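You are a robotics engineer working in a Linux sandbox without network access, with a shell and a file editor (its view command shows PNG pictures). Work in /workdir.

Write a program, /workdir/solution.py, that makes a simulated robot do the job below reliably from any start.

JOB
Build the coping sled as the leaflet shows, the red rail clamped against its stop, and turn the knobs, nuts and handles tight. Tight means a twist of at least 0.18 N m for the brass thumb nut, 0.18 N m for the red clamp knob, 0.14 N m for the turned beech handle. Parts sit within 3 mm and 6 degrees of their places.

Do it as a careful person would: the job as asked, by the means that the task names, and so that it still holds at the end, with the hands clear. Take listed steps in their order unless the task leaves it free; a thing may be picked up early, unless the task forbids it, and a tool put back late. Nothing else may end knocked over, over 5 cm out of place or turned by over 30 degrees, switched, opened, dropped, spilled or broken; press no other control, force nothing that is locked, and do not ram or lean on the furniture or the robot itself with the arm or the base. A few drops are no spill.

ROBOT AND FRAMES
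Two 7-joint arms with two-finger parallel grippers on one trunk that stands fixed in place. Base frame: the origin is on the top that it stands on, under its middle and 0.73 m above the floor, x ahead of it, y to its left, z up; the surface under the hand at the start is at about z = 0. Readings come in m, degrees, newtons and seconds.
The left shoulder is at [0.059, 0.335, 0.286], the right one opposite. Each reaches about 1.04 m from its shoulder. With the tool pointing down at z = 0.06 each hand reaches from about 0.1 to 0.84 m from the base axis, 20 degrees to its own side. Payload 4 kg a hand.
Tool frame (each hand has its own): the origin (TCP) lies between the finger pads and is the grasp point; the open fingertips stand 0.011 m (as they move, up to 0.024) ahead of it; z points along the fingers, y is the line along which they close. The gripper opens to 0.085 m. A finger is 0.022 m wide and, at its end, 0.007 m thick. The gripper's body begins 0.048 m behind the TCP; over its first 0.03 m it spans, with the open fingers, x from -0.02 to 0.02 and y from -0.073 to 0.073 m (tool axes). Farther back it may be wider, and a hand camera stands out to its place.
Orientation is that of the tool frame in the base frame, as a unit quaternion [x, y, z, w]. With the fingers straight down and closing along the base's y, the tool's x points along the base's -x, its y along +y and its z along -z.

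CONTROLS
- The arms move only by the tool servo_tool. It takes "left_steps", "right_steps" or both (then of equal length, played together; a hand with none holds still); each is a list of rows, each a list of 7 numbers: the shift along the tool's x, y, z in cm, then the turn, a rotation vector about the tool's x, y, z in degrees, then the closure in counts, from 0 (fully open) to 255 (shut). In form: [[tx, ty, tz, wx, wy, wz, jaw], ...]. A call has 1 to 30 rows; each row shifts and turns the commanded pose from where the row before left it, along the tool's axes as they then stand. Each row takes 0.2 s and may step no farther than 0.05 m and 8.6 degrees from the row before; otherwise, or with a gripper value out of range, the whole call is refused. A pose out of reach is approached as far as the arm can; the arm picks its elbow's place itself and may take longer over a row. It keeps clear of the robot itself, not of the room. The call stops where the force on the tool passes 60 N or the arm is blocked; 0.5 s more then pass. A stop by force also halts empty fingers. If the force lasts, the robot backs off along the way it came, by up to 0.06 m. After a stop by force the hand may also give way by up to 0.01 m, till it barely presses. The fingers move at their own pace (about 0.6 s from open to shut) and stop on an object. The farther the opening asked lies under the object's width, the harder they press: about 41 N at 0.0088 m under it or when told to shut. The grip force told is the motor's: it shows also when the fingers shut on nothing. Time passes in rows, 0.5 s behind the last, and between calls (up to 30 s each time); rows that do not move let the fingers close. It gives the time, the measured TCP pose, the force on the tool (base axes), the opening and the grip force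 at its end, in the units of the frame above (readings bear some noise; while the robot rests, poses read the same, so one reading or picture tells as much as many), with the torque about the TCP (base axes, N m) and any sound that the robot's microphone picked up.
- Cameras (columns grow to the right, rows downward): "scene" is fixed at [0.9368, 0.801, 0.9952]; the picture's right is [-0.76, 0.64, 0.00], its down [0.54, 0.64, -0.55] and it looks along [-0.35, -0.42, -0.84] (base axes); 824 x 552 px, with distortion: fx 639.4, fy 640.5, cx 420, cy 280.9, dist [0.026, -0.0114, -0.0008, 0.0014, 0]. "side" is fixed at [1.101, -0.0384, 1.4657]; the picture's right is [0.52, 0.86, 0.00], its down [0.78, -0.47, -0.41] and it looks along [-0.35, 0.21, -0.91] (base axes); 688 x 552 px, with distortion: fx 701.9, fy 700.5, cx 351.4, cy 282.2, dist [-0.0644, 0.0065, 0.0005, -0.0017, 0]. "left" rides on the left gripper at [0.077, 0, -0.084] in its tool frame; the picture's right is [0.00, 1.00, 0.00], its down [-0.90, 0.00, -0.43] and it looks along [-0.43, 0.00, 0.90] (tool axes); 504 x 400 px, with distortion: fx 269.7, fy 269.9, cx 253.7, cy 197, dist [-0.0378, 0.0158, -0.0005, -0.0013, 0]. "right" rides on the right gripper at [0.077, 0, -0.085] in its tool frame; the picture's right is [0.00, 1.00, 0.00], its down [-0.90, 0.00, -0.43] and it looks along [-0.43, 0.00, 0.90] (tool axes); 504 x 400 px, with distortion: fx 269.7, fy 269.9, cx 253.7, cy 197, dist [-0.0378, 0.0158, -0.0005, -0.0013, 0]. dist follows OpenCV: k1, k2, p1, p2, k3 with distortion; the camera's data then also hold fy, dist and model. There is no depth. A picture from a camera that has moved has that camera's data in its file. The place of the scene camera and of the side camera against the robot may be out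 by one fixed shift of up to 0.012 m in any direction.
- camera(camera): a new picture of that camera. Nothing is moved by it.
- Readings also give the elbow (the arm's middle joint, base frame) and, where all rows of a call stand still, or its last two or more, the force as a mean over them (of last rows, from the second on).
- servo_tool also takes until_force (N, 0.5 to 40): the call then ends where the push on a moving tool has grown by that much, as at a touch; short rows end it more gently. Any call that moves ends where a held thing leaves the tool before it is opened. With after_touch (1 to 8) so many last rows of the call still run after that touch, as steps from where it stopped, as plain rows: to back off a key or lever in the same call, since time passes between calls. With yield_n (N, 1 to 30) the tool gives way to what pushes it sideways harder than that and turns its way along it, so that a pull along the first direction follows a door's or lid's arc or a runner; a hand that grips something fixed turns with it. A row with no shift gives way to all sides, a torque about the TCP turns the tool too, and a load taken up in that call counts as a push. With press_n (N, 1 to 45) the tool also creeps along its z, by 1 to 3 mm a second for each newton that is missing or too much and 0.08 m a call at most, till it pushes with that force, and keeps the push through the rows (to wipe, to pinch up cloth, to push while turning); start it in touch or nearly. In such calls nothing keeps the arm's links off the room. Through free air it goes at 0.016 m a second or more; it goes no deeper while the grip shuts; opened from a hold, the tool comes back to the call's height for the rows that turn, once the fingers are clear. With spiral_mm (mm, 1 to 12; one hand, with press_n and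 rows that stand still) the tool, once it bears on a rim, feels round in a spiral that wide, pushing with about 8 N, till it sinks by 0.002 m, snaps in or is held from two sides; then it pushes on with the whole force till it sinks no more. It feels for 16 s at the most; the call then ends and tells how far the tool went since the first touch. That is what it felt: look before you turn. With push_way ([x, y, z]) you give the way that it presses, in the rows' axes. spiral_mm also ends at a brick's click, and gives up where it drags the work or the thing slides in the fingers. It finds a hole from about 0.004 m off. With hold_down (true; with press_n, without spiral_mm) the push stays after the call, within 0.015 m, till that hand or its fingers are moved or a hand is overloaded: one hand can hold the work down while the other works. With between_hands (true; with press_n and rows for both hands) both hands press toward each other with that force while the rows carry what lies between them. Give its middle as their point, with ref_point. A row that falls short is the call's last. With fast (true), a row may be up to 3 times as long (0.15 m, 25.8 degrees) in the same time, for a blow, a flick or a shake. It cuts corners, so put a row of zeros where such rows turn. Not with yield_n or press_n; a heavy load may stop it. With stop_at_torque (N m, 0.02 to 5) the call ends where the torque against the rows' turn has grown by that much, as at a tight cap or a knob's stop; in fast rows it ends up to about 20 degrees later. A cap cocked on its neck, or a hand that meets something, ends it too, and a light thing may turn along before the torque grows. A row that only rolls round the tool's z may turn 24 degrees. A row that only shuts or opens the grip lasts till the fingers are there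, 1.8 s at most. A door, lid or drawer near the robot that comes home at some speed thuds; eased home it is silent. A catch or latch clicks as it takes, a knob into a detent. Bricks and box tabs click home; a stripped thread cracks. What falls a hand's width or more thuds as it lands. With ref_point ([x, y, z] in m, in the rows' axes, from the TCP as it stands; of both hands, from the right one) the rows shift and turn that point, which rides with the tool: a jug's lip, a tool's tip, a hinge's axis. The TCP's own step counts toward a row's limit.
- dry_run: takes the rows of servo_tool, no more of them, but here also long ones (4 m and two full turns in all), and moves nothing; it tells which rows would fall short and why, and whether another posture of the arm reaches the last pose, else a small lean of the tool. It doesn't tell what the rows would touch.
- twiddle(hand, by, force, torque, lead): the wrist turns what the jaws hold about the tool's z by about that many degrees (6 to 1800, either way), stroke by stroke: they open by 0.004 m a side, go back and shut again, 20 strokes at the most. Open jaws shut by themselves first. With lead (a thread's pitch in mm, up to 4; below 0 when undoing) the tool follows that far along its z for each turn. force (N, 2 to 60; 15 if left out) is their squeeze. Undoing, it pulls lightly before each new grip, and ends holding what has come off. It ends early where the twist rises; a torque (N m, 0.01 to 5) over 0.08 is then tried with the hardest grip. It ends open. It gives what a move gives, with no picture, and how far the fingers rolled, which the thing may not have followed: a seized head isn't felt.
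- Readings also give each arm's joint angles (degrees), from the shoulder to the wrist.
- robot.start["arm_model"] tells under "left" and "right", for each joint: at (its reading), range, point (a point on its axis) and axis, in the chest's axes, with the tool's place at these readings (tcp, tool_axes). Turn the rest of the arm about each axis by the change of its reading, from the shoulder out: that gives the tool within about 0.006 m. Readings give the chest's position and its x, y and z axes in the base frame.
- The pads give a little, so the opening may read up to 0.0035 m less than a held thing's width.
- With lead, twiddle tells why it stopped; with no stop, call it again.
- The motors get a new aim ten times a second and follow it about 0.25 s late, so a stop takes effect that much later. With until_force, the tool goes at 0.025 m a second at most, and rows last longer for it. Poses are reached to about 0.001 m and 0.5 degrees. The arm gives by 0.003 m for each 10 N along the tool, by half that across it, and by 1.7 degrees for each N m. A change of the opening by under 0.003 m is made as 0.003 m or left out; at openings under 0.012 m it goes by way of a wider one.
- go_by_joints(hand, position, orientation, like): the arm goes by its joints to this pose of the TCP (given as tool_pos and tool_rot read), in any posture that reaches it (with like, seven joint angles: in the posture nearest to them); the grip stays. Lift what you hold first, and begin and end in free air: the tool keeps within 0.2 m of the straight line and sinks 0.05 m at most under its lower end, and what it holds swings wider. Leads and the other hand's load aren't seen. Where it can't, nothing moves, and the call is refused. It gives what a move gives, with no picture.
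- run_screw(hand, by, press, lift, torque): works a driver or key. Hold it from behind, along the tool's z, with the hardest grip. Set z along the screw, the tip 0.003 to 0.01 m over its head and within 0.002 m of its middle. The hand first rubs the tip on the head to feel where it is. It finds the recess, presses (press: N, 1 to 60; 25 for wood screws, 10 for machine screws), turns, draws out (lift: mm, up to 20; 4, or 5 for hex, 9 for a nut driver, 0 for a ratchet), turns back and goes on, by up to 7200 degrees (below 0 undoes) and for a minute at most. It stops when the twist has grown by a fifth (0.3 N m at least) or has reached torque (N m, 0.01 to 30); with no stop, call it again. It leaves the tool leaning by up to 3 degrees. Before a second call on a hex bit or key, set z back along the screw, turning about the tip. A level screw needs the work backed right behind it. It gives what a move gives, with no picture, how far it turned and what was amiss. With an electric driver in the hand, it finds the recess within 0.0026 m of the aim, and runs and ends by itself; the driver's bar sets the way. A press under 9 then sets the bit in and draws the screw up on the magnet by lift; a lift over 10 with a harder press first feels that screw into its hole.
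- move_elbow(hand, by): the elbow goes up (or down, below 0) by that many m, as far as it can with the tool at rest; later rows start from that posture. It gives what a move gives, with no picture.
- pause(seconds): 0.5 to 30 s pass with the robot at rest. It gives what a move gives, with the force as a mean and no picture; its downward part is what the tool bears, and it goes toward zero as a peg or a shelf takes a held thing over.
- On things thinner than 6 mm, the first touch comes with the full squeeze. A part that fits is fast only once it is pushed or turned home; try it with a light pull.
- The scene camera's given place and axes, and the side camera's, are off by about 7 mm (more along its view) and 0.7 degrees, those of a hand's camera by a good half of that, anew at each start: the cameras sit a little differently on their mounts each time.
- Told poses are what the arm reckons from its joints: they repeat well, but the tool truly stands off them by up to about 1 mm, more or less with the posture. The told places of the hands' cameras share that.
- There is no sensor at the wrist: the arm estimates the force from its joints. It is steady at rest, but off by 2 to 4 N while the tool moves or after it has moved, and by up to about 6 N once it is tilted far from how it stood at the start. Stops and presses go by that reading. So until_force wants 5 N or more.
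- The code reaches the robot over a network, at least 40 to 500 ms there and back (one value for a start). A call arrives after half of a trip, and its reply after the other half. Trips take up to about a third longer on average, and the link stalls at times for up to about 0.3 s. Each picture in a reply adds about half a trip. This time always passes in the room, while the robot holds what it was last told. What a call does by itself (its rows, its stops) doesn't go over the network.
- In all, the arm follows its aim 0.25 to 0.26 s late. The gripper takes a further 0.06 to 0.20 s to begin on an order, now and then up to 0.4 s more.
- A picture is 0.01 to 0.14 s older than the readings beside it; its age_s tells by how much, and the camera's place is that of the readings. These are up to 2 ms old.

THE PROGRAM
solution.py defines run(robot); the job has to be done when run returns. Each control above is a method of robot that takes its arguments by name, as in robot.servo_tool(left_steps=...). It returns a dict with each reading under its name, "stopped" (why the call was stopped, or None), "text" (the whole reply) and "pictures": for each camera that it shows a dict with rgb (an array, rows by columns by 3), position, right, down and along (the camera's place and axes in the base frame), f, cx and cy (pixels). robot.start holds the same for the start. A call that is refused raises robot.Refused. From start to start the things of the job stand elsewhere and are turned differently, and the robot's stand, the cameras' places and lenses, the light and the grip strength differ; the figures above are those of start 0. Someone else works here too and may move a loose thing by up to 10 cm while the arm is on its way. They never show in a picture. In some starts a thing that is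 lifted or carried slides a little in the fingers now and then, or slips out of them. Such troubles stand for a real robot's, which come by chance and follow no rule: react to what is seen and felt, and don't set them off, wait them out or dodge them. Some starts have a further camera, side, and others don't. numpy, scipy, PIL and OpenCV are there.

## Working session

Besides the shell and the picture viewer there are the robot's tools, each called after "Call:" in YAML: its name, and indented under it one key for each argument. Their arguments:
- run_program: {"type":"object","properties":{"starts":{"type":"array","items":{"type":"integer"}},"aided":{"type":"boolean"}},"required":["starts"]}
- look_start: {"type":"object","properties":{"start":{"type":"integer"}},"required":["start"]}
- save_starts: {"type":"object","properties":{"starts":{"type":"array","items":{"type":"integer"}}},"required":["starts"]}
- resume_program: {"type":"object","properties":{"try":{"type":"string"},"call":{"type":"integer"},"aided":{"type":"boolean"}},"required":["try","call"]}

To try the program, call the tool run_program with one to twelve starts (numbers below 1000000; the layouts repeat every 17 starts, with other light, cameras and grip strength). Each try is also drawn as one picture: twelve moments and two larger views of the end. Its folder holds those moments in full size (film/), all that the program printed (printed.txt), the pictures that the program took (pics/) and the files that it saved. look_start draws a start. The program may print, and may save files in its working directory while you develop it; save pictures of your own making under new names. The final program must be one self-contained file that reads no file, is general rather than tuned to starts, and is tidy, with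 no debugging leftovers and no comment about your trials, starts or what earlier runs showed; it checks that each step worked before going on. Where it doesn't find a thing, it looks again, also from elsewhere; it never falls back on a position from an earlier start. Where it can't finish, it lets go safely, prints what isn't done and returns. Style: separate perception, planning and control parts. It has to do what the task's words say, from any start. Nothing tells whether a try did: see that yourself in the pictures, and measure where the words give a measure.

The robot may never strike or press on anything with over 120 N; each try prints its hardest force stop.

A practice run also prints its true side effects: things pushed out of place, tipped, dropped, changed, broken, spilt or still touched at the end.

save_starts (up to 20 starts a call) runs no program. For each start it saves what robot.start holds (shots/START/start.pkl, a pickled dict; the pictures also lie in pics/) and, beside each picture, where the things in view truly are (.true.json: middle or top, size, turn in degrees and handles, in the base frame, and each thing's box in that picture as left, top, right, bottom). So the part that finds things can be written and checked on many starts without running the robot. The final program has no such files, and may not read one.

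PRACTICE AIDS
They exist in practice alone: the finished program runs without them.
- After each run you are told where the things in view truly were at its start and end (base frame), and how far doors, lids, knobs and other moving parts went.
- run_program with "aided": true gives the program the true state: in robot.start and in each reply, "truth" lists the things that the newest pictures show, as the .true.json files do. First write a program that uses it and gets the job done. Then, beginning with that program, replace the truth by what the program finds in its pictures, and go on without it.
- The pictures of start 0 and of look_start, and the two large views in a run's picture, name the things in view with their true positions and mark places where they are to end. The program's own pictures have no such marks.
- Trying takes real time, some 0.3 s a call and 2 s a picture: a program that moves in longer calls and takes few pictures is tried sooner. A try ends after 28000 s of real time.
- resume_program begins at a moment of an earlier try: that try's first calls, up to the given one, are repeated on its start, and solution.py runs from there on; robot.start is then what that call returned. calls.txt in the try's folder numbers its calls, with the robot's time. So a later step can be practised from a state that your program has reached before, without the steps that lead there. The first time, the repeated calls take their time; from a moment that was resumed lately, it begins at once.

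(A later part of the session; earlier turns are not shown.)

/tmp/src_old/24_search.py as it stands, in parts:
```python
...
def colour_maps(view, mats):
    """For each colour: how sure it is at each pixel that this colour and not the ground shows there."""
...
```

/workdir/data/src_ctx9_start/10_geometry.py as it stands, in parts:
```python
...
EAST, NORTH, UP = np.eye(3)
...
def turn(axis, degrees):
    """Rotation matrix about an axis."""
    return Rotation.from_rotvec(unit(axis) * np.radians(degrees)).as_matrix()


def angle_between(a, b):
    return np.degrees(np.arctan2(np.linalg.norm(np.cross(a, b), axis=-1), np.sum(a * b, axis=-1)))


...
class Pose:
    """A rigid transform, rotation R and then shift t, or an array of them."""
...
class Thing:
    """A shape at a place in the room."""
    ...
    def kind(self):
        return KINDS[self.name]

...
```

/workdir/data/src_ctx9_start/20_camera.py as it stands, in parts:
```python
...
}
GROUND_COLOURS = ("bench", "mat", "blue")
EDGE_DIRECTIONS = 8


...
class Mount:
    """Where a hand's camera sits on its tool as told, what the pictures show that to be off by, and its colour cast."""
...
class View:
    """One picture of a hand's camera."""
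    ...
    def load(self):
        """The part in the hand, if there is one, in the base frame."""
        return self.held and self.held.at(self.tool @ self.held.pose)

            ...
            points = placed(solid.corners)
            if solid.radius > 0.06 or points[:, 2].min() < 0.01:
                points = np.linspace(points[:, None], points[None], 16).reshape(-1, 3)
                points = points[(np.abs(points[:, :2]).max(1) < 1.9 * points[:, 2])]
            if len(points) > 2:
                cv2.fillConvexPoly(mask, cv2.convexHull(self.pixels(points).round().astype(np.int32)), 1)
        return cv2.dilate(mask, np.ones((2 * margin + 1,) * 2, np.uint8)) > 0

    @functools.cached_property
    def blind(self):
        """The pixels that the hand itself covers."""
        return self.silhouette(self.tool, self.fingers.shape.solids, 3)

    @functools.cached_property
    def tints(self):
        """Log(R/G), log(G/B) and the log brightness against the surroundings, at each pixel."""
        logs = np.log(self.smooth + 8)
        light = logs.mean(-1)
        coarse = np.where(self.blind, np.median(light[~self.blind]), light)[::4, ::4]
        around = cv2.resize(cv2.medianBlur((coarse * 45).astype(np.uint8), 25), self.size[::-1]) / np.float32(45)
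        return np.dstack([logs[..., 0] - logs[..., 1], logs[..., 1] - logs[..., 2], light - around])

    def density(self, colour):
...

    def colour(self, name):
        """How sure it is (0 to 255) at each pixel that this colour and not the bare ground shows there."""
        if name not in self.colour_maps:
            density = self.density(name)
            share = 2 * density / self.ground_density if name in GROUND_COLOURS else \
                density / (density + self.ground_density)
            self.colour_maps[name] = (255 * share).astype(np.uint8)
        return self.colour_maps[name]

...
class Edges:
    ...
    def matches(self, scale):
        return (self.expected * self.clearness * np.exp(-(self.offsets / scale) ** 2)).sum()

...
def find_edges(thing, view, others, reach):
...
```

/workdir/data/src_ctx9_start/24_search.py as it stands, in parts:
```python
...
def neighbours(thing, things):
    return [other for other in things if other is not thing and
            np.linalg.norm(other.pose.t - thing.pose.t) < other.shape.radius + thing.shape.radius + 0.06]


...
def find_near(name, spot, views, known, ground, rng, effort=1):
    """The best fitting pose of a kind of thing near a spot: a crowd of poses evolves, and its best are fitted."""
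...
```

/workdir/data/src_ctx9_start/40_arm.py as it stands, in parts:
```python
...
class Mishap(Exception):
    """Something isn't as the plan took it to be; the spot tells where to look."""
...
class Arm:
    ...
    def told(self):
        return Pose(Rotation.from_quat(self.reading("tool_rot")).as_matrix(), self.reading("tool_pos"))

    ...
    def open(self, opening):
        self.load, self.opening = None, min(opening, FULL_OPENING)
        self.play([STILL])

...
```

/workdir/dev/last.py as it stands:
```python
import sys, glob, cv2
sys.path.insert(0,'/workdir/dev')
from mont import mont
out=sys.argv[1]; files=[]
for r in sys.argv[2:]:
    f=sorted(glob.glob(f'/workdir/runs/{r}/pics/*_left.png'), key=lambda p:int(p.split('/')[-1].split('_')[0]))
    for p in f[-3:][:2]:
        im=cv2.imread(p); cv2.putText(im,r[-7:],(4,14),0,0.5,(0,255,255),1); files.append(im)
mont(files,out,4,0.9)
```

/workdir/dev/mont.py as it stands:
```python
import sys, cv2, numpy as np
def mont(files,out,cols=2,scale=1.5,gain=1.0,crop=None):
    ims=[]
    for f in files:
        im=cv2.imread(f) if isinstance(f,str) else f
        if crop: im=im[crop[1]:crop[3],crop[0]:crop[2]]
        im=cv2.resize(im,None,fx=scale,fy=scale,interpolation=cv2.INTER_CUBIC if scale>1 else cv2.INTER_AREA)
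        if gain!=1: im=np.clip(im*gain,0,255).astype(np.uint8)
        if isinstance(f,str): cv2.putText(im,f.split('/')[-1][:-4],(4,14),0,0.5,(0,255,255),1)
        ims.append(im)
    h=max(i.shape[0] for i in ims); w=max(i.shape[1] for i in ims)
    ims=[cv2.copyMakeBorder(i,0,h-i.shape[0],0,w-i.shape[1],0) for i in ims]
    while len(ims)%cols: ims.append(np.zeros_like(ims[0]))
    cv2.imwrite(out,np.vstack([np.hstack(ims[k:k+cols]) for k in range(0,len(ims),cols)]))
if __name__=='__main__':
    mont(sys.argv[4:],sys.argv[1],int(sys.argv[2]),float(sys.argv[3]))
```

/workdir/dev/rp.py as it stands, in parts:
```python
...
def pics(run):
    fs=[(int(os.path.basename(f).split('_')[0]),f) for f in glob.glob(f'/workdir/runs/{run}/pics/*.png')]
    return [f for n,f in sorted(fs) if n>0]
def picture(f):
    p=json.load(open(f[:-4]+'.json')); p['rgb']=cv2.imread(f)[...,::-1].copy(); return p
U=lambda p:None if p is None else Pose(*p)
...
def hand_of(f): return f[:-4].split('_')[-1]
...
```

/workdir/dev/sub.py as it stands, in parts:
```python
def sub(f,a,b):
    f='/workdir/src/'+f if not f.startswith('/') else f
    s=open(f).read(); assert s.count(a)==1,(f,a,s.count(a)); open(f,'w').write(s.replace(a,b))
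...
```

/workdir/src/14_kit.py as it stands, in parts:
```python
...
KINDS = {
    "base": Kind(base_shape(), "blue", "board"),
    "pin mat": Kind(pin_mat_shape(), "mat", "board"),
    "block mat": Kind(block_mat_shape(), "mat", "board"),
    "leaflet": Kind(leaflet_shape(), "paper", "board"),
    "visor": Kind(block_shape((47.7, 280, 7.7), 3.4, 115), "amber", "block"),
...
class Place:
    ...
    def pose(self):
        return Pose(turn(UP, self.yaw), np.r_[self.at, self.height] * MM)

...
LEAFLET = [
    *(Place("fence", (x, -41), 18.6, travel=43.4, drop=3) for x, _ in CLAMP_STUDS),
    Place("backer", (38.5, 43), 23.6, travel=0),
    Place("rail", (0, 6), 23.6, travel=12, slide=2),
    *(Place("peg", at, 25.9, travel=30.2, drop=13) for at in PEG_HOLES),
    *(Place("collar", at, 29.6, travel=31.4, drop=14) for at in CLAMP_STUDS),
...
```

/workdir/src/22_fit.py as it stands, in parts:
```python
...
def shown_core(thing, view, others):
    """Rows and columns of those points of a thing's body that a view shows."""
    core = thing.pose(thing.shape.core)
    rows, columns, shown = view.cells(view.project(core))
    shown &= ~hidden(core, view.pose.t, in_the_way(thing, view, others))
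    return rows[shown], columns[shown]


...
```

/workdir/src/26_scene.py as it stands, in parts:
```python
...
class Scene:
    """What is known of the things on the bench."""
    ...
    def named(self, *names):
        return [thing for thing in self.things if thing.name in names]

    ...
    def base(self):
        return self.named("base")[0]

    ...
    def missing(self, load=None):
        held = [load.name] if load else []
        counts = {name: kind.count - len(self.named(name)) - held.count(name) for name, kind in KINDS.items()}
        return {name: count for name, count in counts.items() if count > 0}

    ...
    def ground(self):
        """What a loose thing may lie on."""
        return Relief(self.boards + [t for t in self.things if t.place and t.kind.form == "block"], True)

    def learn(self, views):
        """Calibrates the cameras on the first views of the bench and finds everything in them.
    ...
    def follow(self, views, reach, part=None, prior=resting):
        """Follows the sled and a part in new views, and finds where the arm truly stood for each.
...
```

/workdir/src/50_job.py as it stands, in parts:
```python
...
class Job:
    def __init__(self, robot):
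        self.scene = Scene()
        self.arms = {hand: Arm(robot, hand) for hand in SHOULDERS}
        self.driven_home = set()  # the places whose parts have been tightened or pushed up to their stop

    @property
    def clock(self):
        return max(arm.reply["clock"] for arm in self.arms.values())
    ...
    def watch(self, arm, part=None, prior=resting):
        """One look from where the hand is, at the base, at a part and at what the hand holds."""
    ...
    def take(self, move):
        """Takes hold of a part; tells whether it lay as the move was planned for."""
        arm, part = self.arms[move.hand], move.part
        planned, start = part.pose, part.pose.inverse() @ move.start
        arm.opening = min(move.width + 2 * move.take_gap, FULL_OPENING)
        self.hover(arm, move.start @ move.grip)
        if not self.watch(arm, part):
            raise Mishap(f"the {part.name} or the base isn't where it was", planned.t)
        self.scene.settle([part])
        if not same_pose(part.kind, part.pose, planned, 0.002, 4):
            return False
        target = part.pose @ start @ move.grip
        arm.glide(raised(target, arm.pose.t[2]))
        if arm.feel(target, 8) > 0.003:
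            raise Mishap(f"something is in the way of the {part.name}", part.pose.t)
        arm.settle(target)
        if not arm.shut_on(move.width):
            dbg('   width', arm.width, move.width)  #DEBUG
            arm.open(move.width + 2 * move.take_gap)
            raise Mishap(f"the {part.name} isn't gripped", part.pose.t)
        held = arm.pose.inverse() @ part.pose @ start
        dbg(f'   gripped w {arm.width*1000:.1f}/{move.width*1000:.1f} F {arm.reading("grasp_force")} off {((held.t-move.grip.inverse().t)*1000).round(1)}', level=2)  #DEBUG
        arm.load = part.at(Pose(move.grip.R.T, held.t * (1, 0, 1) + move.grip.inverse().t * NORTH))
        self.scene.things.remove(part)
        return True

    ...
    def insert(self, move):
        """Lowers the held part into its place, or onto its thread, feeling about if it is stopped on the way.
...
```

```bash
cd /workdir; cat src/24_search.py
```

```text
KIT_AREA = ((0.30, 0.78), (-0.37, 0.80))  # where the kit is laid out, along x and y
BENCH_AREA = ((0.15, 0.78), (-0.37, 0.80))  # where a part may roll to


def best_views(views, thing, count):
    """The views that show a thing largest and most fully."""
    points = thing.pose(thing.shape.core)
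    merit = [view.cells(view.project(points))[2].mean() ** 2 / np.linalg.norm(view.pose.t - thing.pose.t)
             for view in views]
    return [views[k] for k in np.argsort(merit)[::-1][:count] if merit[k] > 0.25 * max(merit) > 0]


def rough_scores(kind, poses, views, blur, rng):
    """How well each of many poses agrees with edges and colour in the views."""
    core = kind.shape.core.astype(np.float32)
    edge_sum, edge_count, colour_sum, colour_count = np.zeros((4, len(poses.t)))
    for view in views:
        camera = view.pose
        turned = (camera.R.T @ poses.R).transpose(0, 2, 1).astype(np.float32)
        origin = camera.local(poses.t)[:, None].astype(np.float32)
        points, tangents, weight = kind.shape.sample(100, rng).outline(-(turned @ origin[:, 0, :, None])[..., 0])
        points, tangents = points @ turned + origin, tangents @ turned
        run = tangents[..., :2] * points[..., 2:] - points[..., :2] * tangents[..., 2:]
        direction = np.rint(np.arctan2(run[..., 1], run[..., 0]) * (EDGE_DIRECTIONS / np.pi)).astype(np.int32)
        rows, columns, shown = view.cells(view.pixels(points))
        distance = view.edge_distances[direction % EDGE_DIRECTIONS, rows, columns] / np.float32(4 * blur)
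        edge_sum += (weight * shown / (1 + distance ** 2)).sum(1)
        edge_count += (weight * (0.3 + 0.7 * shown)).sum(1)
        rows, columns, shown = view.cells(view.pixels(core @ turned + origin))
        colour_sum += (view.colour(kind.colour)[rows, columns] * shown).sum(1) / 255
        colour_count += shown.sum(1)
    colour_weight = 0.2 if kind.colour == "metal" else 0.25 * blur
    return edge_sum / (edge_count + 5) + colour_weight * colour_sum / (colour_count + 5)


def evolve(poses, score, spreads, blurs, rng, families=12, children=14):
    """The best few poses, best first, after the best of a crowd have bred for some generations."""
    for generation, blur in enumerate(blurs):
        scores = score(poses, blur)
        if generation == 0:
            best = np.argsort(-scores)[:families]
        else:
            best = scores.reshape(families, children).argmax(1) + np.arange(families) * children
        parents = poses[best[np.argsort(-scores[best])]]
        steps = rng.normal(size=(families, children, 6)) * blur @ spreads
        steps[:, 0] = 0
        poses = parents[np.repeat(np.arange(families), children)].nudged(steps.reshape(-1, 6))
    return [parents[k] for k in range(families)]


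def align_with_fingers(views, rng):
    """A first measure of where one hand's camera sits, from where its own fingers show in all its views."""
    first, mount = views[0], views[0].mount
    outline = find_edges(first.fingers, first, [], 2)
    points, across = first.told.local(outline.points), outline.gradients @ first.told.R
    direction = np.rint((np.arctan2(across[:, 1], across[:, 0]) / np.pi + 0.5) * EDGE_DIRECTIONS).astype(int)
    distances = np.median([view.edge_distances for view in views], axis=0) / 4

    def agreement(errors, blur):
        pixels = first.pixels((points - errors.t[:, None]) @ errors.R).clip(0, np.subtract(first.size[::-1], 1))
        columns, rows = np.moveaxis(np.rint(pixels).astype(int), -1, 0)
        return 1 / (1 + (distances[direction % EDGE_DIRECTIONS, rows, columns] / blur) ** 2) @ outline.expected

    spreads = np.array([0.003, 0.003, 0.003, 0.004, 0.004, 0.007])
    mount.error = evolve(Pose().nudged(rng.normal(0, spreads, (20000, 6))), agreement,
                         np.diag(spreads * np.repeat([0.3, 0.05], 3)), (3, 2.5, 2, 2, 1.5, 1.5, 1, 1), rng, 80, 30)[0]
    adjust(views, {}, [], (2, 1.5, 1.5), [mount])


def resting_poses(kind, spot, ground, count, rng):
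    """Random poses in which a thing might rest near a spot."""
    if kind.form == "round":
        tilt = rng.choice([0, 180, 90, kind.lying, -1], count, p=[0.2, 0.1, 0.2, 0.25, 0.25])
        tilt = np.where(tilt < 0, np.degrees(np.arccos(rng.uniform(-1, 1, count))), tilt)
        spin = np.where(np.isin(tilt, (90, kind.lying)), 30, rng.uniform(0, 360, count))
    elif kind.form == "block":
        tilt = rng.choice([0, 90, -1], count, p=[0.6, 0.1, 0.3])
        spin = np.where(tilt == 90, 0, rng.uniform(0, 360, count))
        tilt = np.where(tilt < 0, rng.uniform(0, 25, count), tilt)
    else:
        tilt = spin = np.zeros(count)
    rotations = Rotation.from_euler("ZYZ", np.c_[rng.uniform(0, 360, count), tilt, spin], degrees=True).as_matrix()
    shifts = np.c_[spot[:2] + rng.normal(0, 0.002 + 0.12 * kind.shape.radius, (count, 2)), np.zeros(count)]
    if kind.form != "board":
        under = ground.height(shifts + rng.normal(0, 0.003, (count, 3)))
        shifts -= (rotations @ kind.shape.solids[0].centre) * (1, 1, 0)
        shifts[:, 2] = under - (kind.shape.corners @ rotations[:, 2].T).min(0)
        shifts[:, 2] += (rng.random(count) < 0.3) * rng.uniform(0, 0.012, count)
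        shifts[:, 2] -= ~np.isin(tilt, (0, 90, 180)) * rng.random(count) * under.clip(0, 0.009)
        if not ground.plates_only:
            skin = kind.shape.skin @ rotations.swapaxes(1, 2) + shifts[:, None]
            shifts[::2, 2] += ground.lift(skin[::2], 1, 0)
    return Pose(rotations, shifts)


def same_pose(kind, a, b, shift, degrees):
    axis = 2 if kind.form == "round" else 1
    apart = angle_between(a.R[:, axis], b.R[:, axis])
    if kind.either_way_up:
        apart = min(apart, 180 - apart)
    return np.linalg.norm(a.t - b.t) < shift and apart < degrees


def neighbours(thing, things):
    return [other for other in things if other is not thing and
            np.linalg.norm(other.pose.t - thing.pose.t) < other.shape.radius + thing.shape.radius + 0.06]


def weigh(thing, views, others, ground):
    """Judges a find, which counts for little where it is all but hidden or sunk into the ground."""
    judge(thing, views, others)
    if thing.kind.form != "board":
        lowest = thing.corners[np.argsort(thing.corners[:, 2])[:8]]
        sunk = thing.name != "peg" and 0.003 < np.median(ground.height(lowest) - lowest[:, 2]) < 0.012
        shown = max(shown_share(thing, view, others) for view in views)
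        thing.score *= min(shown / 0.3, 1) * (0.6 if sunk else 1)
    return (thing.score - 0.3) * thing.exposed


def find_near(name, spot, views, known, ground, rng, effort=1):
    """The best fitting pose of a kind of thing near a spot: a crowd of poses evolves, and its best are fitted."""
    kind = KINDS[name]
    guess = Thing(name, kind.shape, Pose(t=spot))
    views, others, size = best_views(views, guess, 5), neighbours(guess, known), kind.shape.radius
    if len(views) < 2:
        return guess
    free = np.array([0, 0, 1, 1, 1, 0] if kind.form == "board" else [0.6, 0.6, 1, 1, 1, 0.7])
    crowd = evolve(resting_poses(kind, spot, ground, 900 * effort, rng),
                   lambda poses, blur: rough_scores(kind, poses, views, blur, rng),
                   np.diag(free * 0.0005 * np.repeat([1 / size, 1], 3)),
                   (8, 8, 5, 4, 3, 2, 2, 1.5) if size > 0.055 else (4, 3, 3, 2, 2, 1.5, 1.5), rng, 12 * effort)
    starts = []
    for pose in crowd:
        if len(starts) < 2 + effort and not any(same_pose(kind, pose, other, 0.004, 20) for other in starts):
            starts.append(pose)
    if kind.form == "board":
        starts += [starts[0].turned(UP, yaw) for yaw in (90, 180, 270)]
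    found = [fit(guess.at(pose), views, others, on_bench(pose) if kind.form == "board" else None,
                 (8, 5, 3, 2, 1.5) if size > 0.055 else (3, 2, 2, 1.5)) for pose in starts]
    best = max(found, key=lambda thing: weigh(thing, views, others, ground))
    if kind.form == "round" and not kind.either_way_up:
        centre = kind.shape.solids[0].centre * (name != "handle")
        flipped = fit(best.at(best.pose @ Pose(turn(EAST, 180), 2 * centre)), views, others, None, (3, 2, 2, 1.5))
        best = max((best, flipped), key=lambda thing: weigh(thing, views, others, ground))
    if kind.either_way_up and best.pose.tilt > 90:
        best.pose = best.pose.turned(NORTH, 180)
    return best


def find_level(guess, shifts, degrees, views, others, rng):
    """A board anywhere within so far (along x and y) and so many degrees of a guess."""
    steps = rng.uniform(-1, 1, (6000, 6)) * (0, 0, np.radians(degrees), *shifts, 0)
    kind = replace(guess.kind, shape=guess.shape)
    crowd = evolve(guess.pose.nudged(steps), lambda poses, blur: rough_scores(kind, poses, views, blur, rng),
                   np.diag([0, 0, 0.004, 0.0015, 0.0015, 0]), (6, 5, 4, 4, 3, 3, 2, 2, 1.5), rng, 30, 20)
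    found = [fit(guess.at(pose), views, others, on_bench(pose)) for pose in [guess.pose] + crowd[:5]]
    return max(found, key=lambda thing: judge(thing, views, others))


def find_leaflet(views, boards, rng):
    """The leaflet behind the boards. Its long lines also fit when it is slid along its foot, so that is tried."""
    behind = Thing("leaflet", KINDS["leaflet"].shape, Pose(t=(KIT_AREA[0][0] + 0.05, 0.15, 0)))
    found = find_level(behind, (0.1, 0.35), 25, views, boards, rng)
    slid = [found.at(found.pose @ Pose(t=NORTH * shift * MM)) for shift in range(-100, 101, 2)]
    best = max(slid, key=lambda thing: judge(thing, views, boards))
    return find_level(best, (0.015, 0.015), 5, views, boards, rng)


def likely_spots(name, views, known, ground, area, by_colour):
    """Places in the area where the views agree on the thing's colour, or on edges, that no known thing explains."""
    kind = KINDS[name]
    step = 0.006 if kind.form == "board" else 0.003
    xs, ys = np.meshgrid(np.arange(*area[0], step), np.arange(*area[1], step), indexing="ij")
    grid = np.dstack([xs, ys, np.zeros_like(xs)])
    extent = np.ptp(kind.shape.solids[0].corners, axis=0)
    heights = {0.008} if kind.form == "board" else {min(extent) / 2, kind.height / 2 + kind.shape.solids[0].centre[2]}
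    if name in ("washer", "visor", "pillar"):
        heights.add(kind.height + 0.008 * (name != "pillar"))
    floor = ground.height(grid, 0 if ground.plates_only else int(kind.shape.radius / MM / 3))
    points = grid + (floor + np.array(sorted(heights))[:, None, None])[..., None] * UP
    total, seen = np.zeros((2,) + points.shape[:-1])
    for view in views:
        explained = np.zeros(view.size, bool)
        for thing in (thing for thing in known if ground.plates_only or thing.name == "leaflet"):
            plate = thing.kind.form == "board" and thing.name != "leaflet" and kind.form != "board"
            explained |= view.silhouette(thing.pose, thing.shape.solids[int(plate):], 2)
        signs = view.colour(kind.colour) / 255 if by_colour else view.edge_distances.min(0) < 14
        rows, columns, shown = view.cells(view.project(points))
        weight = (shown & ~explained[rows, columns]) * 0.08 / ((points - view.pose.t) ** 2).sum(-1)
        total += weight * signs[rows, columns]
        seen += weight
    blur = 0.28 * np.sqrt(extent[0] * extent[1]) / step
    merit = np.max([cv2.GaussianBlur(share, (0, 0), blur) for share in total / (seen + 0.7)], axis=0)
    peaks = np.argwhere((merit == ndimage.maximum_filter(merit, 7)) & (merit > 0.03))
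    return [grid[cell] + UP * (floor[cell] + 0.012) for cell in sorted(map(tuple, peaks), key=lambda c: -merit[c])]


def promising(name, spots, views, ground, rng):
    """The spots in the order of a quick trial of poses at each."""
    kind = KINDS[name]

    def trial(spot):
        close = best_views(views, Thing(name, kind.shape, Pose(t=spot)), 4)
        return rough_scores(kind, resting_poses(kind, spot, ground, 400, rng), close, 2.5, rng).max()

    return sorted(spots, key=trial, reverse=True)


def overlaps(thing, other):
    """Whether two finds claim the same space."""
    return any((b.distance(a.pose(a.shape.core)) < 0).mean() > 0.25 for a, b in ((thing, other), (other, thing)))


def spots_to_try(name, wanted, views, known, grounds, area, rng, thorough):
    """Where a thing may lie, likeliest first, each spot with the ground that it would rest on there."""
    for ground in grounds:
        spots = likely_spots(name, views, known, ground, area, True)[:12 if thorough else wanted + 3]
        if thorough:
            more = spots[wanted:] + likely_spots(name, views, known, ground, area, False)[:30]
            spots[wanted:] = promising(name, more, views, ground, rng)[:5]
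        yield from ((spot, ground) for spot in spots)


def find_all(name, wanted, views, known, grounds, area, rng, thorough):
    """Up to so many things of a kind in the area, besides the known ones. Only a thorough search gives weak finds."""
    kind, found, clear = KINDS[name], [], []
    for spot, ground in spots_to_try(name, wanted, views, known, grounds, area, rng, thorough):
        if any(thing.distance(spot[None])[0] < 0.004 for thing in clear):
            continue
        thing = find_near(name, spot, views, known, ground, rng, 2 if thorough else 1)
        if thing.score > kind.clear_score - 0.15 * thorough and not any(overlaps(thing, other) for other in known):
            if all(thing.score > other.score for other in found if overlaps(thing, other)):
                found = [other for other in found if not overlaps(thing, other)] + [thing]
        clear = [thing for thing in found if thing.score > kind.clear_score]
        if len(clear) >= wanted:
            break
    return sorted(found, key=lambda thing: -thing.score)[:wanted]


def find_boards(views, area, rng):
    """The base and the two mats, each at the likeliest of the places that have its colour."""
    boards, bench = [], Relief([], True)
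    for name in ("base", "pin mat", "block mat"):
        found = [find_near(name, spot, views, boards, bench, rng)
                 for spot in likely_spots(name, views, boards, bench, area, True)[:3]]
        found = [thing for thing in found if thing.score > 0.2 and not any(overlaps(thing, b) for b in boards)]
        boards += sorted(found, key=lambda thing: -thing.score)[:1]
    return boards
```

```bash
cd /workdir/dev; export OMP_NUM_THREADS=1 OPENBLAS_NUM_THREADS=1; cat > r53.py <<'E'
from rp import *
run='026_start53'; P=pics(run); num=lambda f:int(os.path.basename(f).split('_')[0]); F={num(f):f for f in P}
if not os.path.exists('/tmp/s53.pkl'):
    st=pickle.load(open('/workdir/runs/019_start30/state00.pkl','rb'))
    mounts={h:Mount(U(a[0])) for h,a in st['arms'].items()}
    views=[View(picture(f),mounts[hand_of(f)],0.085,None) for f in P[:15]]
    sc=Scene(); sc.learn(views)
    pickle.dump(({h:((m.told.R,m.told.t),(m.error.R,m.error.t),m.cast) for h,m in mounts.items()},[(t.name,(t.pose.R,t.pose.t)) for t in sc.things if t.kind.form=='board']),open('/tmp/s53.pkl','wb'))
ms,bs=pickle.load(open('/tmp/s53.pkl','rb'))
mounts={h:Mount(U(a),U(b),c) for h,(a,b,c) in ms.items()}
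sc=Scene(); sc.things=[Thing(n,KINDS[n].shape,U(p)) for n,p in bs]
sc.base.pose=Pose(turn(UP,172),(0.55,0.17,0))
for p in LEAFLET[:19]: sc.things.append(Thing(p.name,KINDS[p.name].shape,sc.base.pose@p.pose,1,p.pose,p))
V=lambda n,w=0.085:View(picture(F[n]),mounts[hand_of(F[n])],w,None)
vs=[V(n) for n in (1121,1123,1126,1128)]
sc.follow(vs,0.12)
if __name__=='__main__':
  v=vs[0]; ray=v.pose.R@np.r_[(np.array([258,203])-v.middle)/v.focal,1]; spot=v.pose.t+ray*(0.024-v.pose.t[2])/ray[2]
  h=find_near('handle',spot,vs,sc.things,sc.ground(),sc.rng,2); print(h.pose.t,h.pose.tilt,h.score); sc.things.append(h)
  pickle.dump((h.pose.R,h.pose.t),open('/tmp/h53.pkl','wb'))
  for n,v in zip((1121,1123,1126,1128,1130,1141),vs+[V(1130,0.048),V(1141,0.048)]):
    before=h.pose; ok=sc.follow([v],0.04,h); o=neighbours(h,sc.things)
    e=find_edges(h,v,o,2); c=shown_core(h,v,o); px=v.smooth[c]
    print(n,ok,'score %.2f edges %.2f colour %.2f'%(h.score,e.matches(1.15)/(e.expected.sum()+5),v.colour('beech')[c].mean()/255),'rgb',np.percentile(px,[10,50,90],axis=0).round().tolist(),'tint',np.median(v.tints[c],0).round(2),'blown share of picture %.2f'%(v.smooth.max(-1)>248).mean())
    h.pose=before
E
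python3 r53.py; cd ..; for s in 51 52 54 55; do python3 - <<E
import glob,os,json,numpy as np
fs=sorted(glob.glob('/workdir/runs/026_start$s/pics/*_left.json')+glob.glob('/workdir/runs/026_start$s/pics/*_right.json'),key=lambda f:int(os.path.basename(f).split('_')[0]))
print($s,' '.join(os.path.basename(f)[:-5].replace('_left','').replace('_right','r')+':%d'%(json.load(open(f))['position'][2]*100) for f in fs[-48:]))
E
done
```

```text
[ 0.54869587 -0.04681133  0.02462162] 87.20343720584579 0.46977754000418726
1121 True score 0.54 edges 0.75 colour 0.21 rgb [[216.0, 158.0, 98.0], [251.0, 246.0, 196.0], [252.0, 255.0, 243.0]] tint [0.02 0.22 0.16] blown share of picture 0.22
1123 True score 0.57 edges 0.76 colour 0.24 rgb [[230.0, 170.0, 109.0], [255.0, 235.0, 179.0], [255.0, 255.0, 235.0]] tint [0.06 0.27 0.2 ] blown share of picture 0.20
1126 False score 0.35 edges 0.78 colour 0.02 rgb [[254.0, 242.0, 174.0], [255.0, 255.0, 214.0], [255.0, 255.0, 244.0]] tint [0.   0.17 0.19] blown share of picture 0.33
1128 False score 0.34 edges 0.75 colour 0.03 rgb [[252.0, 220.0, 159.0], [253.0, 247.0, 192.0], [254.0, 255.0, 241.0]] tint [0.02 0.24 0.27] blown share of picture 0.08
1130 False score 0.26 edges 0.61 colour 0.00 rgb [[235.0, 197.0, 146.0], [248.0, 254.0, 237.0], [249.0, 255.0, 245.0]] tint [-0.02  0.07  0.17] blown share of picture 0.02
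1141 False score 0.25 edges 0.61 colour 0.00 rgb [[237.0, 198.0, 146.0], [251.0, 255.0, 238.0], [252.0, 255.0, 248.0]] tint [-0.01  0.06  0.17] blown share of picture 0.04
51 417:23 421:21 430:19 432:23 441:14 445:12 454:12 457r:17 466r:17 470r:15 479r:17 482:19 491:20 495:18 504:19 506:19 515:20 518:18 527:19 530:19 539:20 542:18 602:19 604:19 613:20 616:18 675:19 677:12 679:25 681:25 684:25 686:12 695:27 703:23 705:20 714:25 717:18 751:20 753:15 764:26 771:22 773:20 782:24 785:18 819:20 821:25 823:25 825:25
52 525r:18 535r:19 538:19 547:20 550:18 559:19 562:19 571:20 574:18 582:19 584:19 593:20 596:18 718:19 720:25 723:25 725:25 728:25 730:19 832:19 834:19 843:22 850:21 852:19 861:20 864:19 924:19 926:12 928:25 930:25 932:25 935:12 945:28 954:23 956:20 965:25 968:18 1012:20 1014:16 1023:26 1031:22 1033:20 1042:25 1045:18 1086:20 1088:25 1090:25 1092:25
54 508:19 511r:19 520r:20 527r:19 531:20 540:20 543:18 552:19 554:19 564:20 567:18 576:19 578:19 587:20 590:18 599:19 602:25 604:25 606:25 608:19 617:20 620:18 660:19 662:19 671:20 674:18 725:19 727:12 729:25 731:25 733:25 735:12 744:27 752:23 754:20 764:24 767:18 804:20 806:22 815:13 822:11 824:20 833:24 836:18 891:21 893:25 895:25 897:25
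55 452:20 461:22 464:21 474:19 477r:19 487r:19 490r:18 499r:19 502:19 512:20 515:18 524:19 526:20 535:20 538:18 545:18 552:18 561:19 563:19 572:20 575:18 628:19 630:19 639:20 642:19 697:19 700:22 702:25 704:25 707:25 711:25 715:22 724:19 731:15 733:20 743:25 746:18 772:21 775:22 784:13 791:11 793:20 802:25 805:18 832:20 834:25 836:25 838:25
```

```bash
cd /workdir; cmp solution.py data/solution_clean_v2.py && echo same; python3 dev/mont.py /tmp/m.png 4 0.8 runs/026_start51/pics/{675,677,679,686}_left.png runs/026_start52/pics/{924,926,928,935}_left.png runs/026_start54/pics/{725,727,729,735}_left.png runs/026_start55/pics/{697,700,702,715}_left.png
```

```text
same
```

View /tmp/m.png

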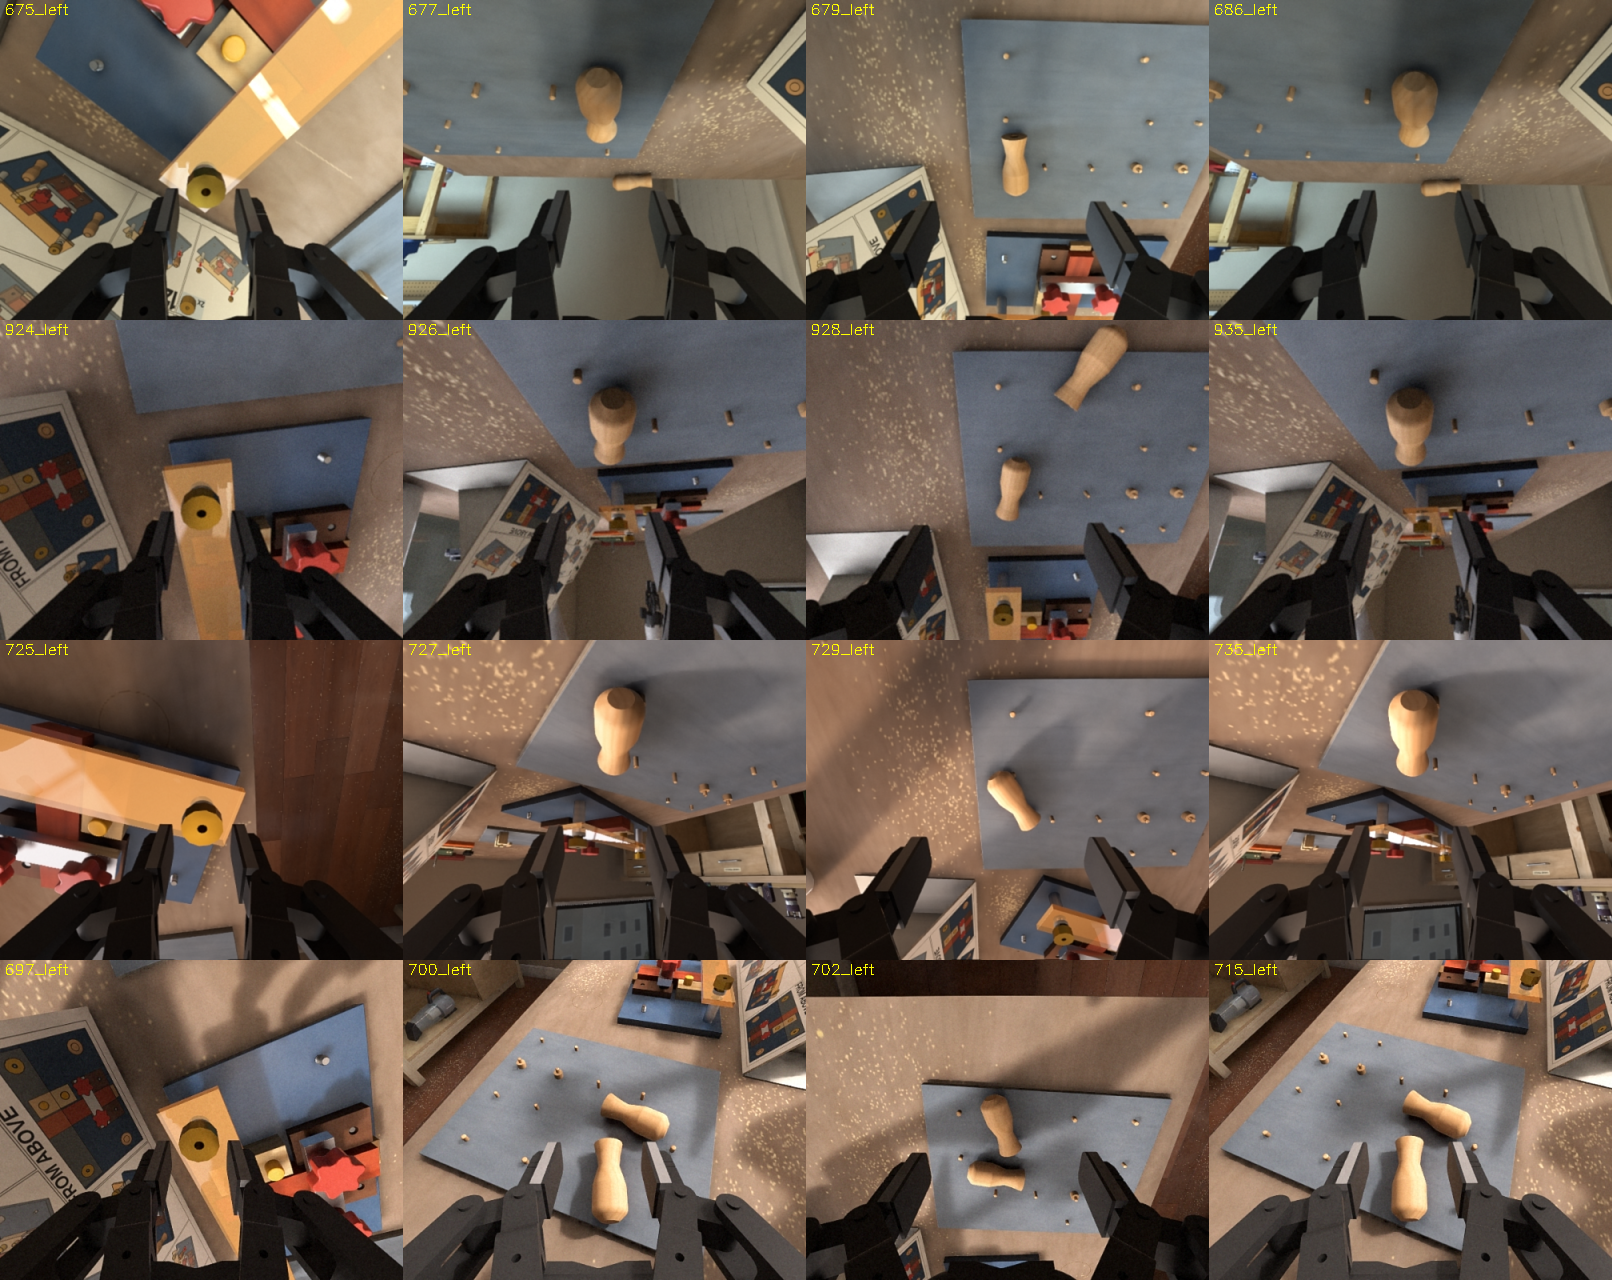

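```bash
cd /workdir; export OMP_NUM_THREADS=1 OPENBLAS_NUM_THREADS=1; cp -r src data/src_v2; cat > /tmp/e4.py <<'E'
import sys; sys.path.insert(0,'/workdir/dev')
from sub import *
C='20_camera.py'
sub(C,'''GROUND_COLOURS = ("bench", "mat", "blue")
''','''GROUND_COLOURS = ("bench", "mat", "blue")
PALE_COLOURS = ("pine", "beech", "yellow")  # these lose their hue where the light overloads the camera
''')
sub(C,'''    def colour(self, name):
''','''    @functools.cached_property
    def glare(self):
        """The pixels that stand out from their surroundings and are too bright to show a hue."""
        return (self.smooth[..., :2].min(-1) > 232) & (self.tints[..., 2] > 0.1)

    def colour(self, name):
''')
sub(C,'''            self.colour_maps[name] = (255''','''            if name in PALE_COLOURS:
                share = np.maximum(share, 0.5 * self.glare)
            self.colour_maps[name] = (255''')
J='50_job.py'
sub(J,'''pushed up to their stop

''','''pushed up to their stop
        self.doubts = 0  # how often in a row the look before a grip has contradicted the scene

''')
sub(J,'''        if not self.watch(arm, part):
            raise Mishap(f"the {part.name} or the base isn't where it was", planned.t)
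''','''        self.doubts = 0 if self.watch(arm, part) else (self.doubts + 1) % 4
        if self.doubts == 3:  # looks from several sides have twice found the part since, so this one look misleads
            part.pose = planned
        elif self.doubts:
            raise Mishap(f"the {part.name} or the base isn't where it was", planned.t)
''')
E
python3 /tmp/e4.py; sed -n '/def take/,/def let_go/p' src/50_job.py | head -20; cd dev; python3 r53.py; cat > glare.py <<'E'
from rp import *
for r in sorted(glob.glob('/workdir/runs/02[126]_*')+glob.glob('/workdir/runs/01[89]_*')+glob.glob('/workdir/runs/020_*')):
    P=pics(os.path.basename(r))[:15]
    print(os.path.basename(r),'%.4f'%np.mean([(cv2.imread(f)[...,1:].min(-1)>232).mean() for f in P]),end=' | ')
E
python3 glare.py
```

```text
    def take(self, move):
        """Takes hold of a part; tells whether it lay as the move was planned for."""
        arm, part = self.arms[move.hand], move.part
        planned, start = part.pose, part.pose.inverse() @ move.start
        arm.opening = min(move.width + 2 * move.take_gap, FULL_OPENING)
        self.hover(arm, move.start @ move.grip)
        self.doubts = 0 if self.watch(arm, part) else (self.doubts + 1) % 4
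        if self.doubts == 3:  # looks from several sides have twice found the part since, so this one look misleads
            part.pose = planned
        elif self.doubts:
            raise Mishap(f"the {part.name} or the base isn't where it was", planned.t)
        self.scene.settle([part])
        if not same_pose(part.kind, part.pose, planned, 0.002, 4):
            return False
        target = part.pose @ start @ move.grip
        arm.glide(raised(target, arm.pose.t[2]))
        if arm.feel(target, 8) > 0.003:
            raise Mishap(f"something is in the way of the {part.name}", part.pose.t)
        arm.settle(target)
        if not arm.shut_on(move.width):
[ 0.54869513 -0.04681162  0.02462827] 87.21516548664675 0.7942924257774984
1121 True score 0.75 edges 0.75 colour 0.45 rgb [[230.0, 174.0, 114.0], [251.0, 239.0, 183.0], [253.0, 255.0, 221.0]] tint [0.04 0.25 0.15] blown share of picture 0.22
1123 True score 0.74 edges 0.76 colour 0.40 rgb [[244.0, 191.0, 125.0], [255.0, 235.0, 177.0], [255.0, 254.0, 217.0]] tint [0.07 0.27 0.19] blown share of picture 0.20
1126 True score 0.78 edges 0.78 colour 0.44 rgb [[254.0, 223.0, 158.0], [255.0, 254.0, 209.0], [255.0, 255.0, 247.0]] tint [0.   0.19 0.17] blown share of picture 0.33
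1128 True score 0.71 edges 0.75 colour 0.37 rgb [[251.0, 221.0, 159.0], [253.0, 253.0, 210.0], [254.0, 255.0, 240.0]] tint [0.   0.18 0.26] blown share of picture 0.08
1130 True score 0.59 edges 0.62 colour 0.38 rgb [[226.0, 187.0, 140.0], [248.0, 254.0, 234.0], [249.0, 255.0, 244.0]] tint [-0.02  0.08  0.17] blown share of picture 0.02
1141 True score 0.59 edges 0.61 colour 0.39 rgb [[230.0, 191.0, 141.0], [251.0, 254.0, 236.0], [252.0, 255.0, 245.0]] tint [-0.01  0.07  0.16] blown share of picture 0.04
018_start26 0.0038 | 018_start27 0.0053 | 018_start28 0.0017 | 018_start29 0.0048 | 019_start30 0.0018 | 019_start31 0.0036 | 019_start32 0.0047 | 019_start33 0.0023 | 020_start36 0.0222 | 020_start37 0.0016 | 020_start39 0.0042 | 020_start40 0.0004 | 021_start34 0.0028 | 021_start35 0.0033 | 021_start38 0.0052 | 021_start41 0.0064 | 022_start42 0.0015 | 022_start43 0.0004 | 022_start44 0.0008 | 022_start45 0.0050 | 022_start46 0.0064 | 022_start47 0.0023 | 022_start48 0.0011 | 022_start49 0.0164 | 026_start50 0.0058 | 026_start51 0.0076 | 026_start52 0.0034 | 026_start53 0.0429 | 026_start54 0.0033 | 026_start55 0.0040 | 026_start56 0.0029 | 026_start57 0.0046 | 
```

```bash
cd /workdir; export OMP_NUM_THREADS=1 OPENBLAS_NUM_THREADS=1; python3 - <<'E'
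import sys; sys.path.insert(0,'/workdir/dev')
from sub import *
sub('50_job.py','(self.doubts + 1) % 4','self.doubts % 3 + 1')
E
cd dev; cat > reg.py <<'E'
from rp import *
import sys, lib
for run in sys.argv[1:]:
    P=pics(run); res=[]
    for pale in ((),("pine","beech","yellow")):
        lib.PALE_COLOURS=pale
        st=pickle.load(open('/workdir/runs/019_start30/state00.pkl','rb'))
        mounts={h:Mount(U(a[0])) for h,a in st['arms'].items()}
        views=[View(picture(f),mounts[hand_of(f)],0.085,None) for f in P[:15]]
        sc=Scene(); sc.learn(views); res.append(sc)
    old,new=res
    print(run,'missing old',old.missing(),'new',new.missing())
    for t in new.loose:
        o=min(old.named(t.name),key=lambda o:np.linalg.norm(o.pose.t-t.pose.t),default=None)
        d=o and np.linalg.norm(o.pose.t-t.pose.t)*1000
        if t.kind.colour in pale or o is None or d>1.5: print('   ',t.name,t.pose.t.round(3),'score %.2f'%t.score,o and 'old %.2f moved %.1f mm %.0f deg'%(o.score,d,angle_between(o.pose.axis,t.pose.axis)))
E
(python3 reg.py 026_start53 022_start49 > /tmp/a.txt 2>&1 &  python3 reg.py 020_start36 026_start51 > /tmp/b.txt 2>&1; wait); cat /tmp/a.txt /tmp/b.txt
```

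```text
026_start53 missing old {'backer': 1} new {}
    backer [ 0.692 -0.138  0.019] score 0.82 None
    handle [0.429 0.532 0.024] score 0.72 old 0.72 moved 0.0 mm 0 deg
    handle [0.404 0.441 0.024] score 0.68 old 0.67 moved 0.0 mm 0 deg
    peg [ 0.485 -0.084  0.03 ] score 0.75 old 0.72 moved 0.0 mm 0 deg
    peg [ 0.6  -0.12  0.03] score 0.74 old 0.73 moved 0.0 mm 0 deg
022_start49 missing old {} new {}
    backer [ 0.65  -0.176  0.019] score 0.89 old 0.89 moved 0.0 mm 0 deg
    handle [0.433 0.522 0.046] score 0.65 old 0.65 moved 0.0 mm 0 deg
    handle [0.331 0.597 0.015] score 0.61 old 0.61 moved 0.0 mm 0 deg
    peg [ 0.58  -0.064  0.03 ] score 0.74 old 0.73 moved 0.0 mm 0 deg
    peg [0.389 0.043 0.006] score 0.57 old 0.57 moved 0.0 mm 0 deg
020_start36 missing old {} new {}
    backer [ 0.693 -0.137  0.019] score 0.87 old 0.87 moved 0.0 mm 0 deg
    handle [0.428 0.533 0.024] score 0.69 old 0.69 moved 0.0 mm 0 deg
    handle [0.404 0.442 0.024] score 0.64 old 0.64 moved 0.0 mm 0 deg
    peg [ 0.486 -0.084  0.03 ] score 0.78 old 0.78 moved 0.0 mm 0 deg
    peg [ 0.601 -0.12   0.03 ] score 0.68 old 0.68 moved 0.0 mm 0 deg
026_start51 missing old {} new {}
    backer [ 0.639 -0.153  0.019] score 0.83 old 0.83 moved 0.0 mm 0 deg
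    handle [0.462 0.452 0.025] score 0.75 old 0.75 moved 0.0 mm 0 deg
    handle [0.403 0.716 0.017] score 0.71 old 0.71 moved 0.0 mm 0 deg
    peg [ 0.548 -0.041  0.03 ] score 0.65 old 0.65 moved 0.0 mm 0 deg
    peg [ 0.45  -0.077  0.031] score 0.55 old 0.56 moved 0.1 mm 0 deg
```

```bash
cd /workdir; export OMP_NUM_THREADS=1 OPENBLAS_NUM_THREADS=1; cat dev/truth.py | head -40; python3 dev/last.py /tmp/last.png 026_start5{0,1,2,3,4,5,6,7}
```

```text
import sys,re,numpy as np
P={'walnut fence block':[(-38.5,-41,18.6,0),(38.5,-41,18.6,0)],'pine backer block':[(38.5,43,23.6,0)],'red trial rail':[(0,6,23.6,0)],
'yellow locking peg':[(38.5,22,26.5,None),(38.5,64,26.5,None)],'black collar':[(-38.5,-20,29.6,None),(38.5,-20,29.6,None)],'clamp bar':[(0,-20,40.6,0)],
'visor pillar':[(-115,66,32.6,None),(115,66,32.6,None)],'amber visor':[(0,66,56.6,0)],'nylon washer':[(-115,66,63.1,None),(115,66,63.1,None)],'brass thumb nut':[(-115,66,73.6,None),(115,66,73.6,None)]}
for line in sys.stdin:
    if 'middle' not in line: continue
    tag=line.split(':')[0]
    it=re.findall(r'([a-z ]+) middle \[([^\]]+)\], turned ([-\d.]+)',line.split(':',1)[1])
    it=[(n.strip(),np.array(eval(p))*1000,float(a)) for n,p,a in it]
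    b=[x for x in it if x[0]=='sled base'][0]
    best=None
    for da in np.arange(-0.5,0.51,0.1):
        a=np.radians(b[2]+da); R=np.array([[np.cos(a),np.sin(a)],[-np.sin(a),np.cos(a)]]); out=[]
        for n,p,t in it:
            if n not in P: continue
            l=np.r_[R@(p-b[1])[:2],p[2]]
            q=min(P[n],key=lambda q:np.linalg.norm(l-q[:3]))
            out.append((np.linalg.norm(l-q[:3]),n,abs((t-b[2]+90)%180-90) if q[3] is not None else 0))
        s=sum(o[0]**2 for o in out)
        if best is None or s<best[0]: best=(s,out)
    out=best[1]
    print(tag,len(out),'parts; worst %.1f mm (%s); worst turn %.0f'%(max(out)[0],max(out)[1],max(o[2] for o in out)),'; rail %.1f'%[o[0] for o in out if 'rail' in o[1]][0])
```

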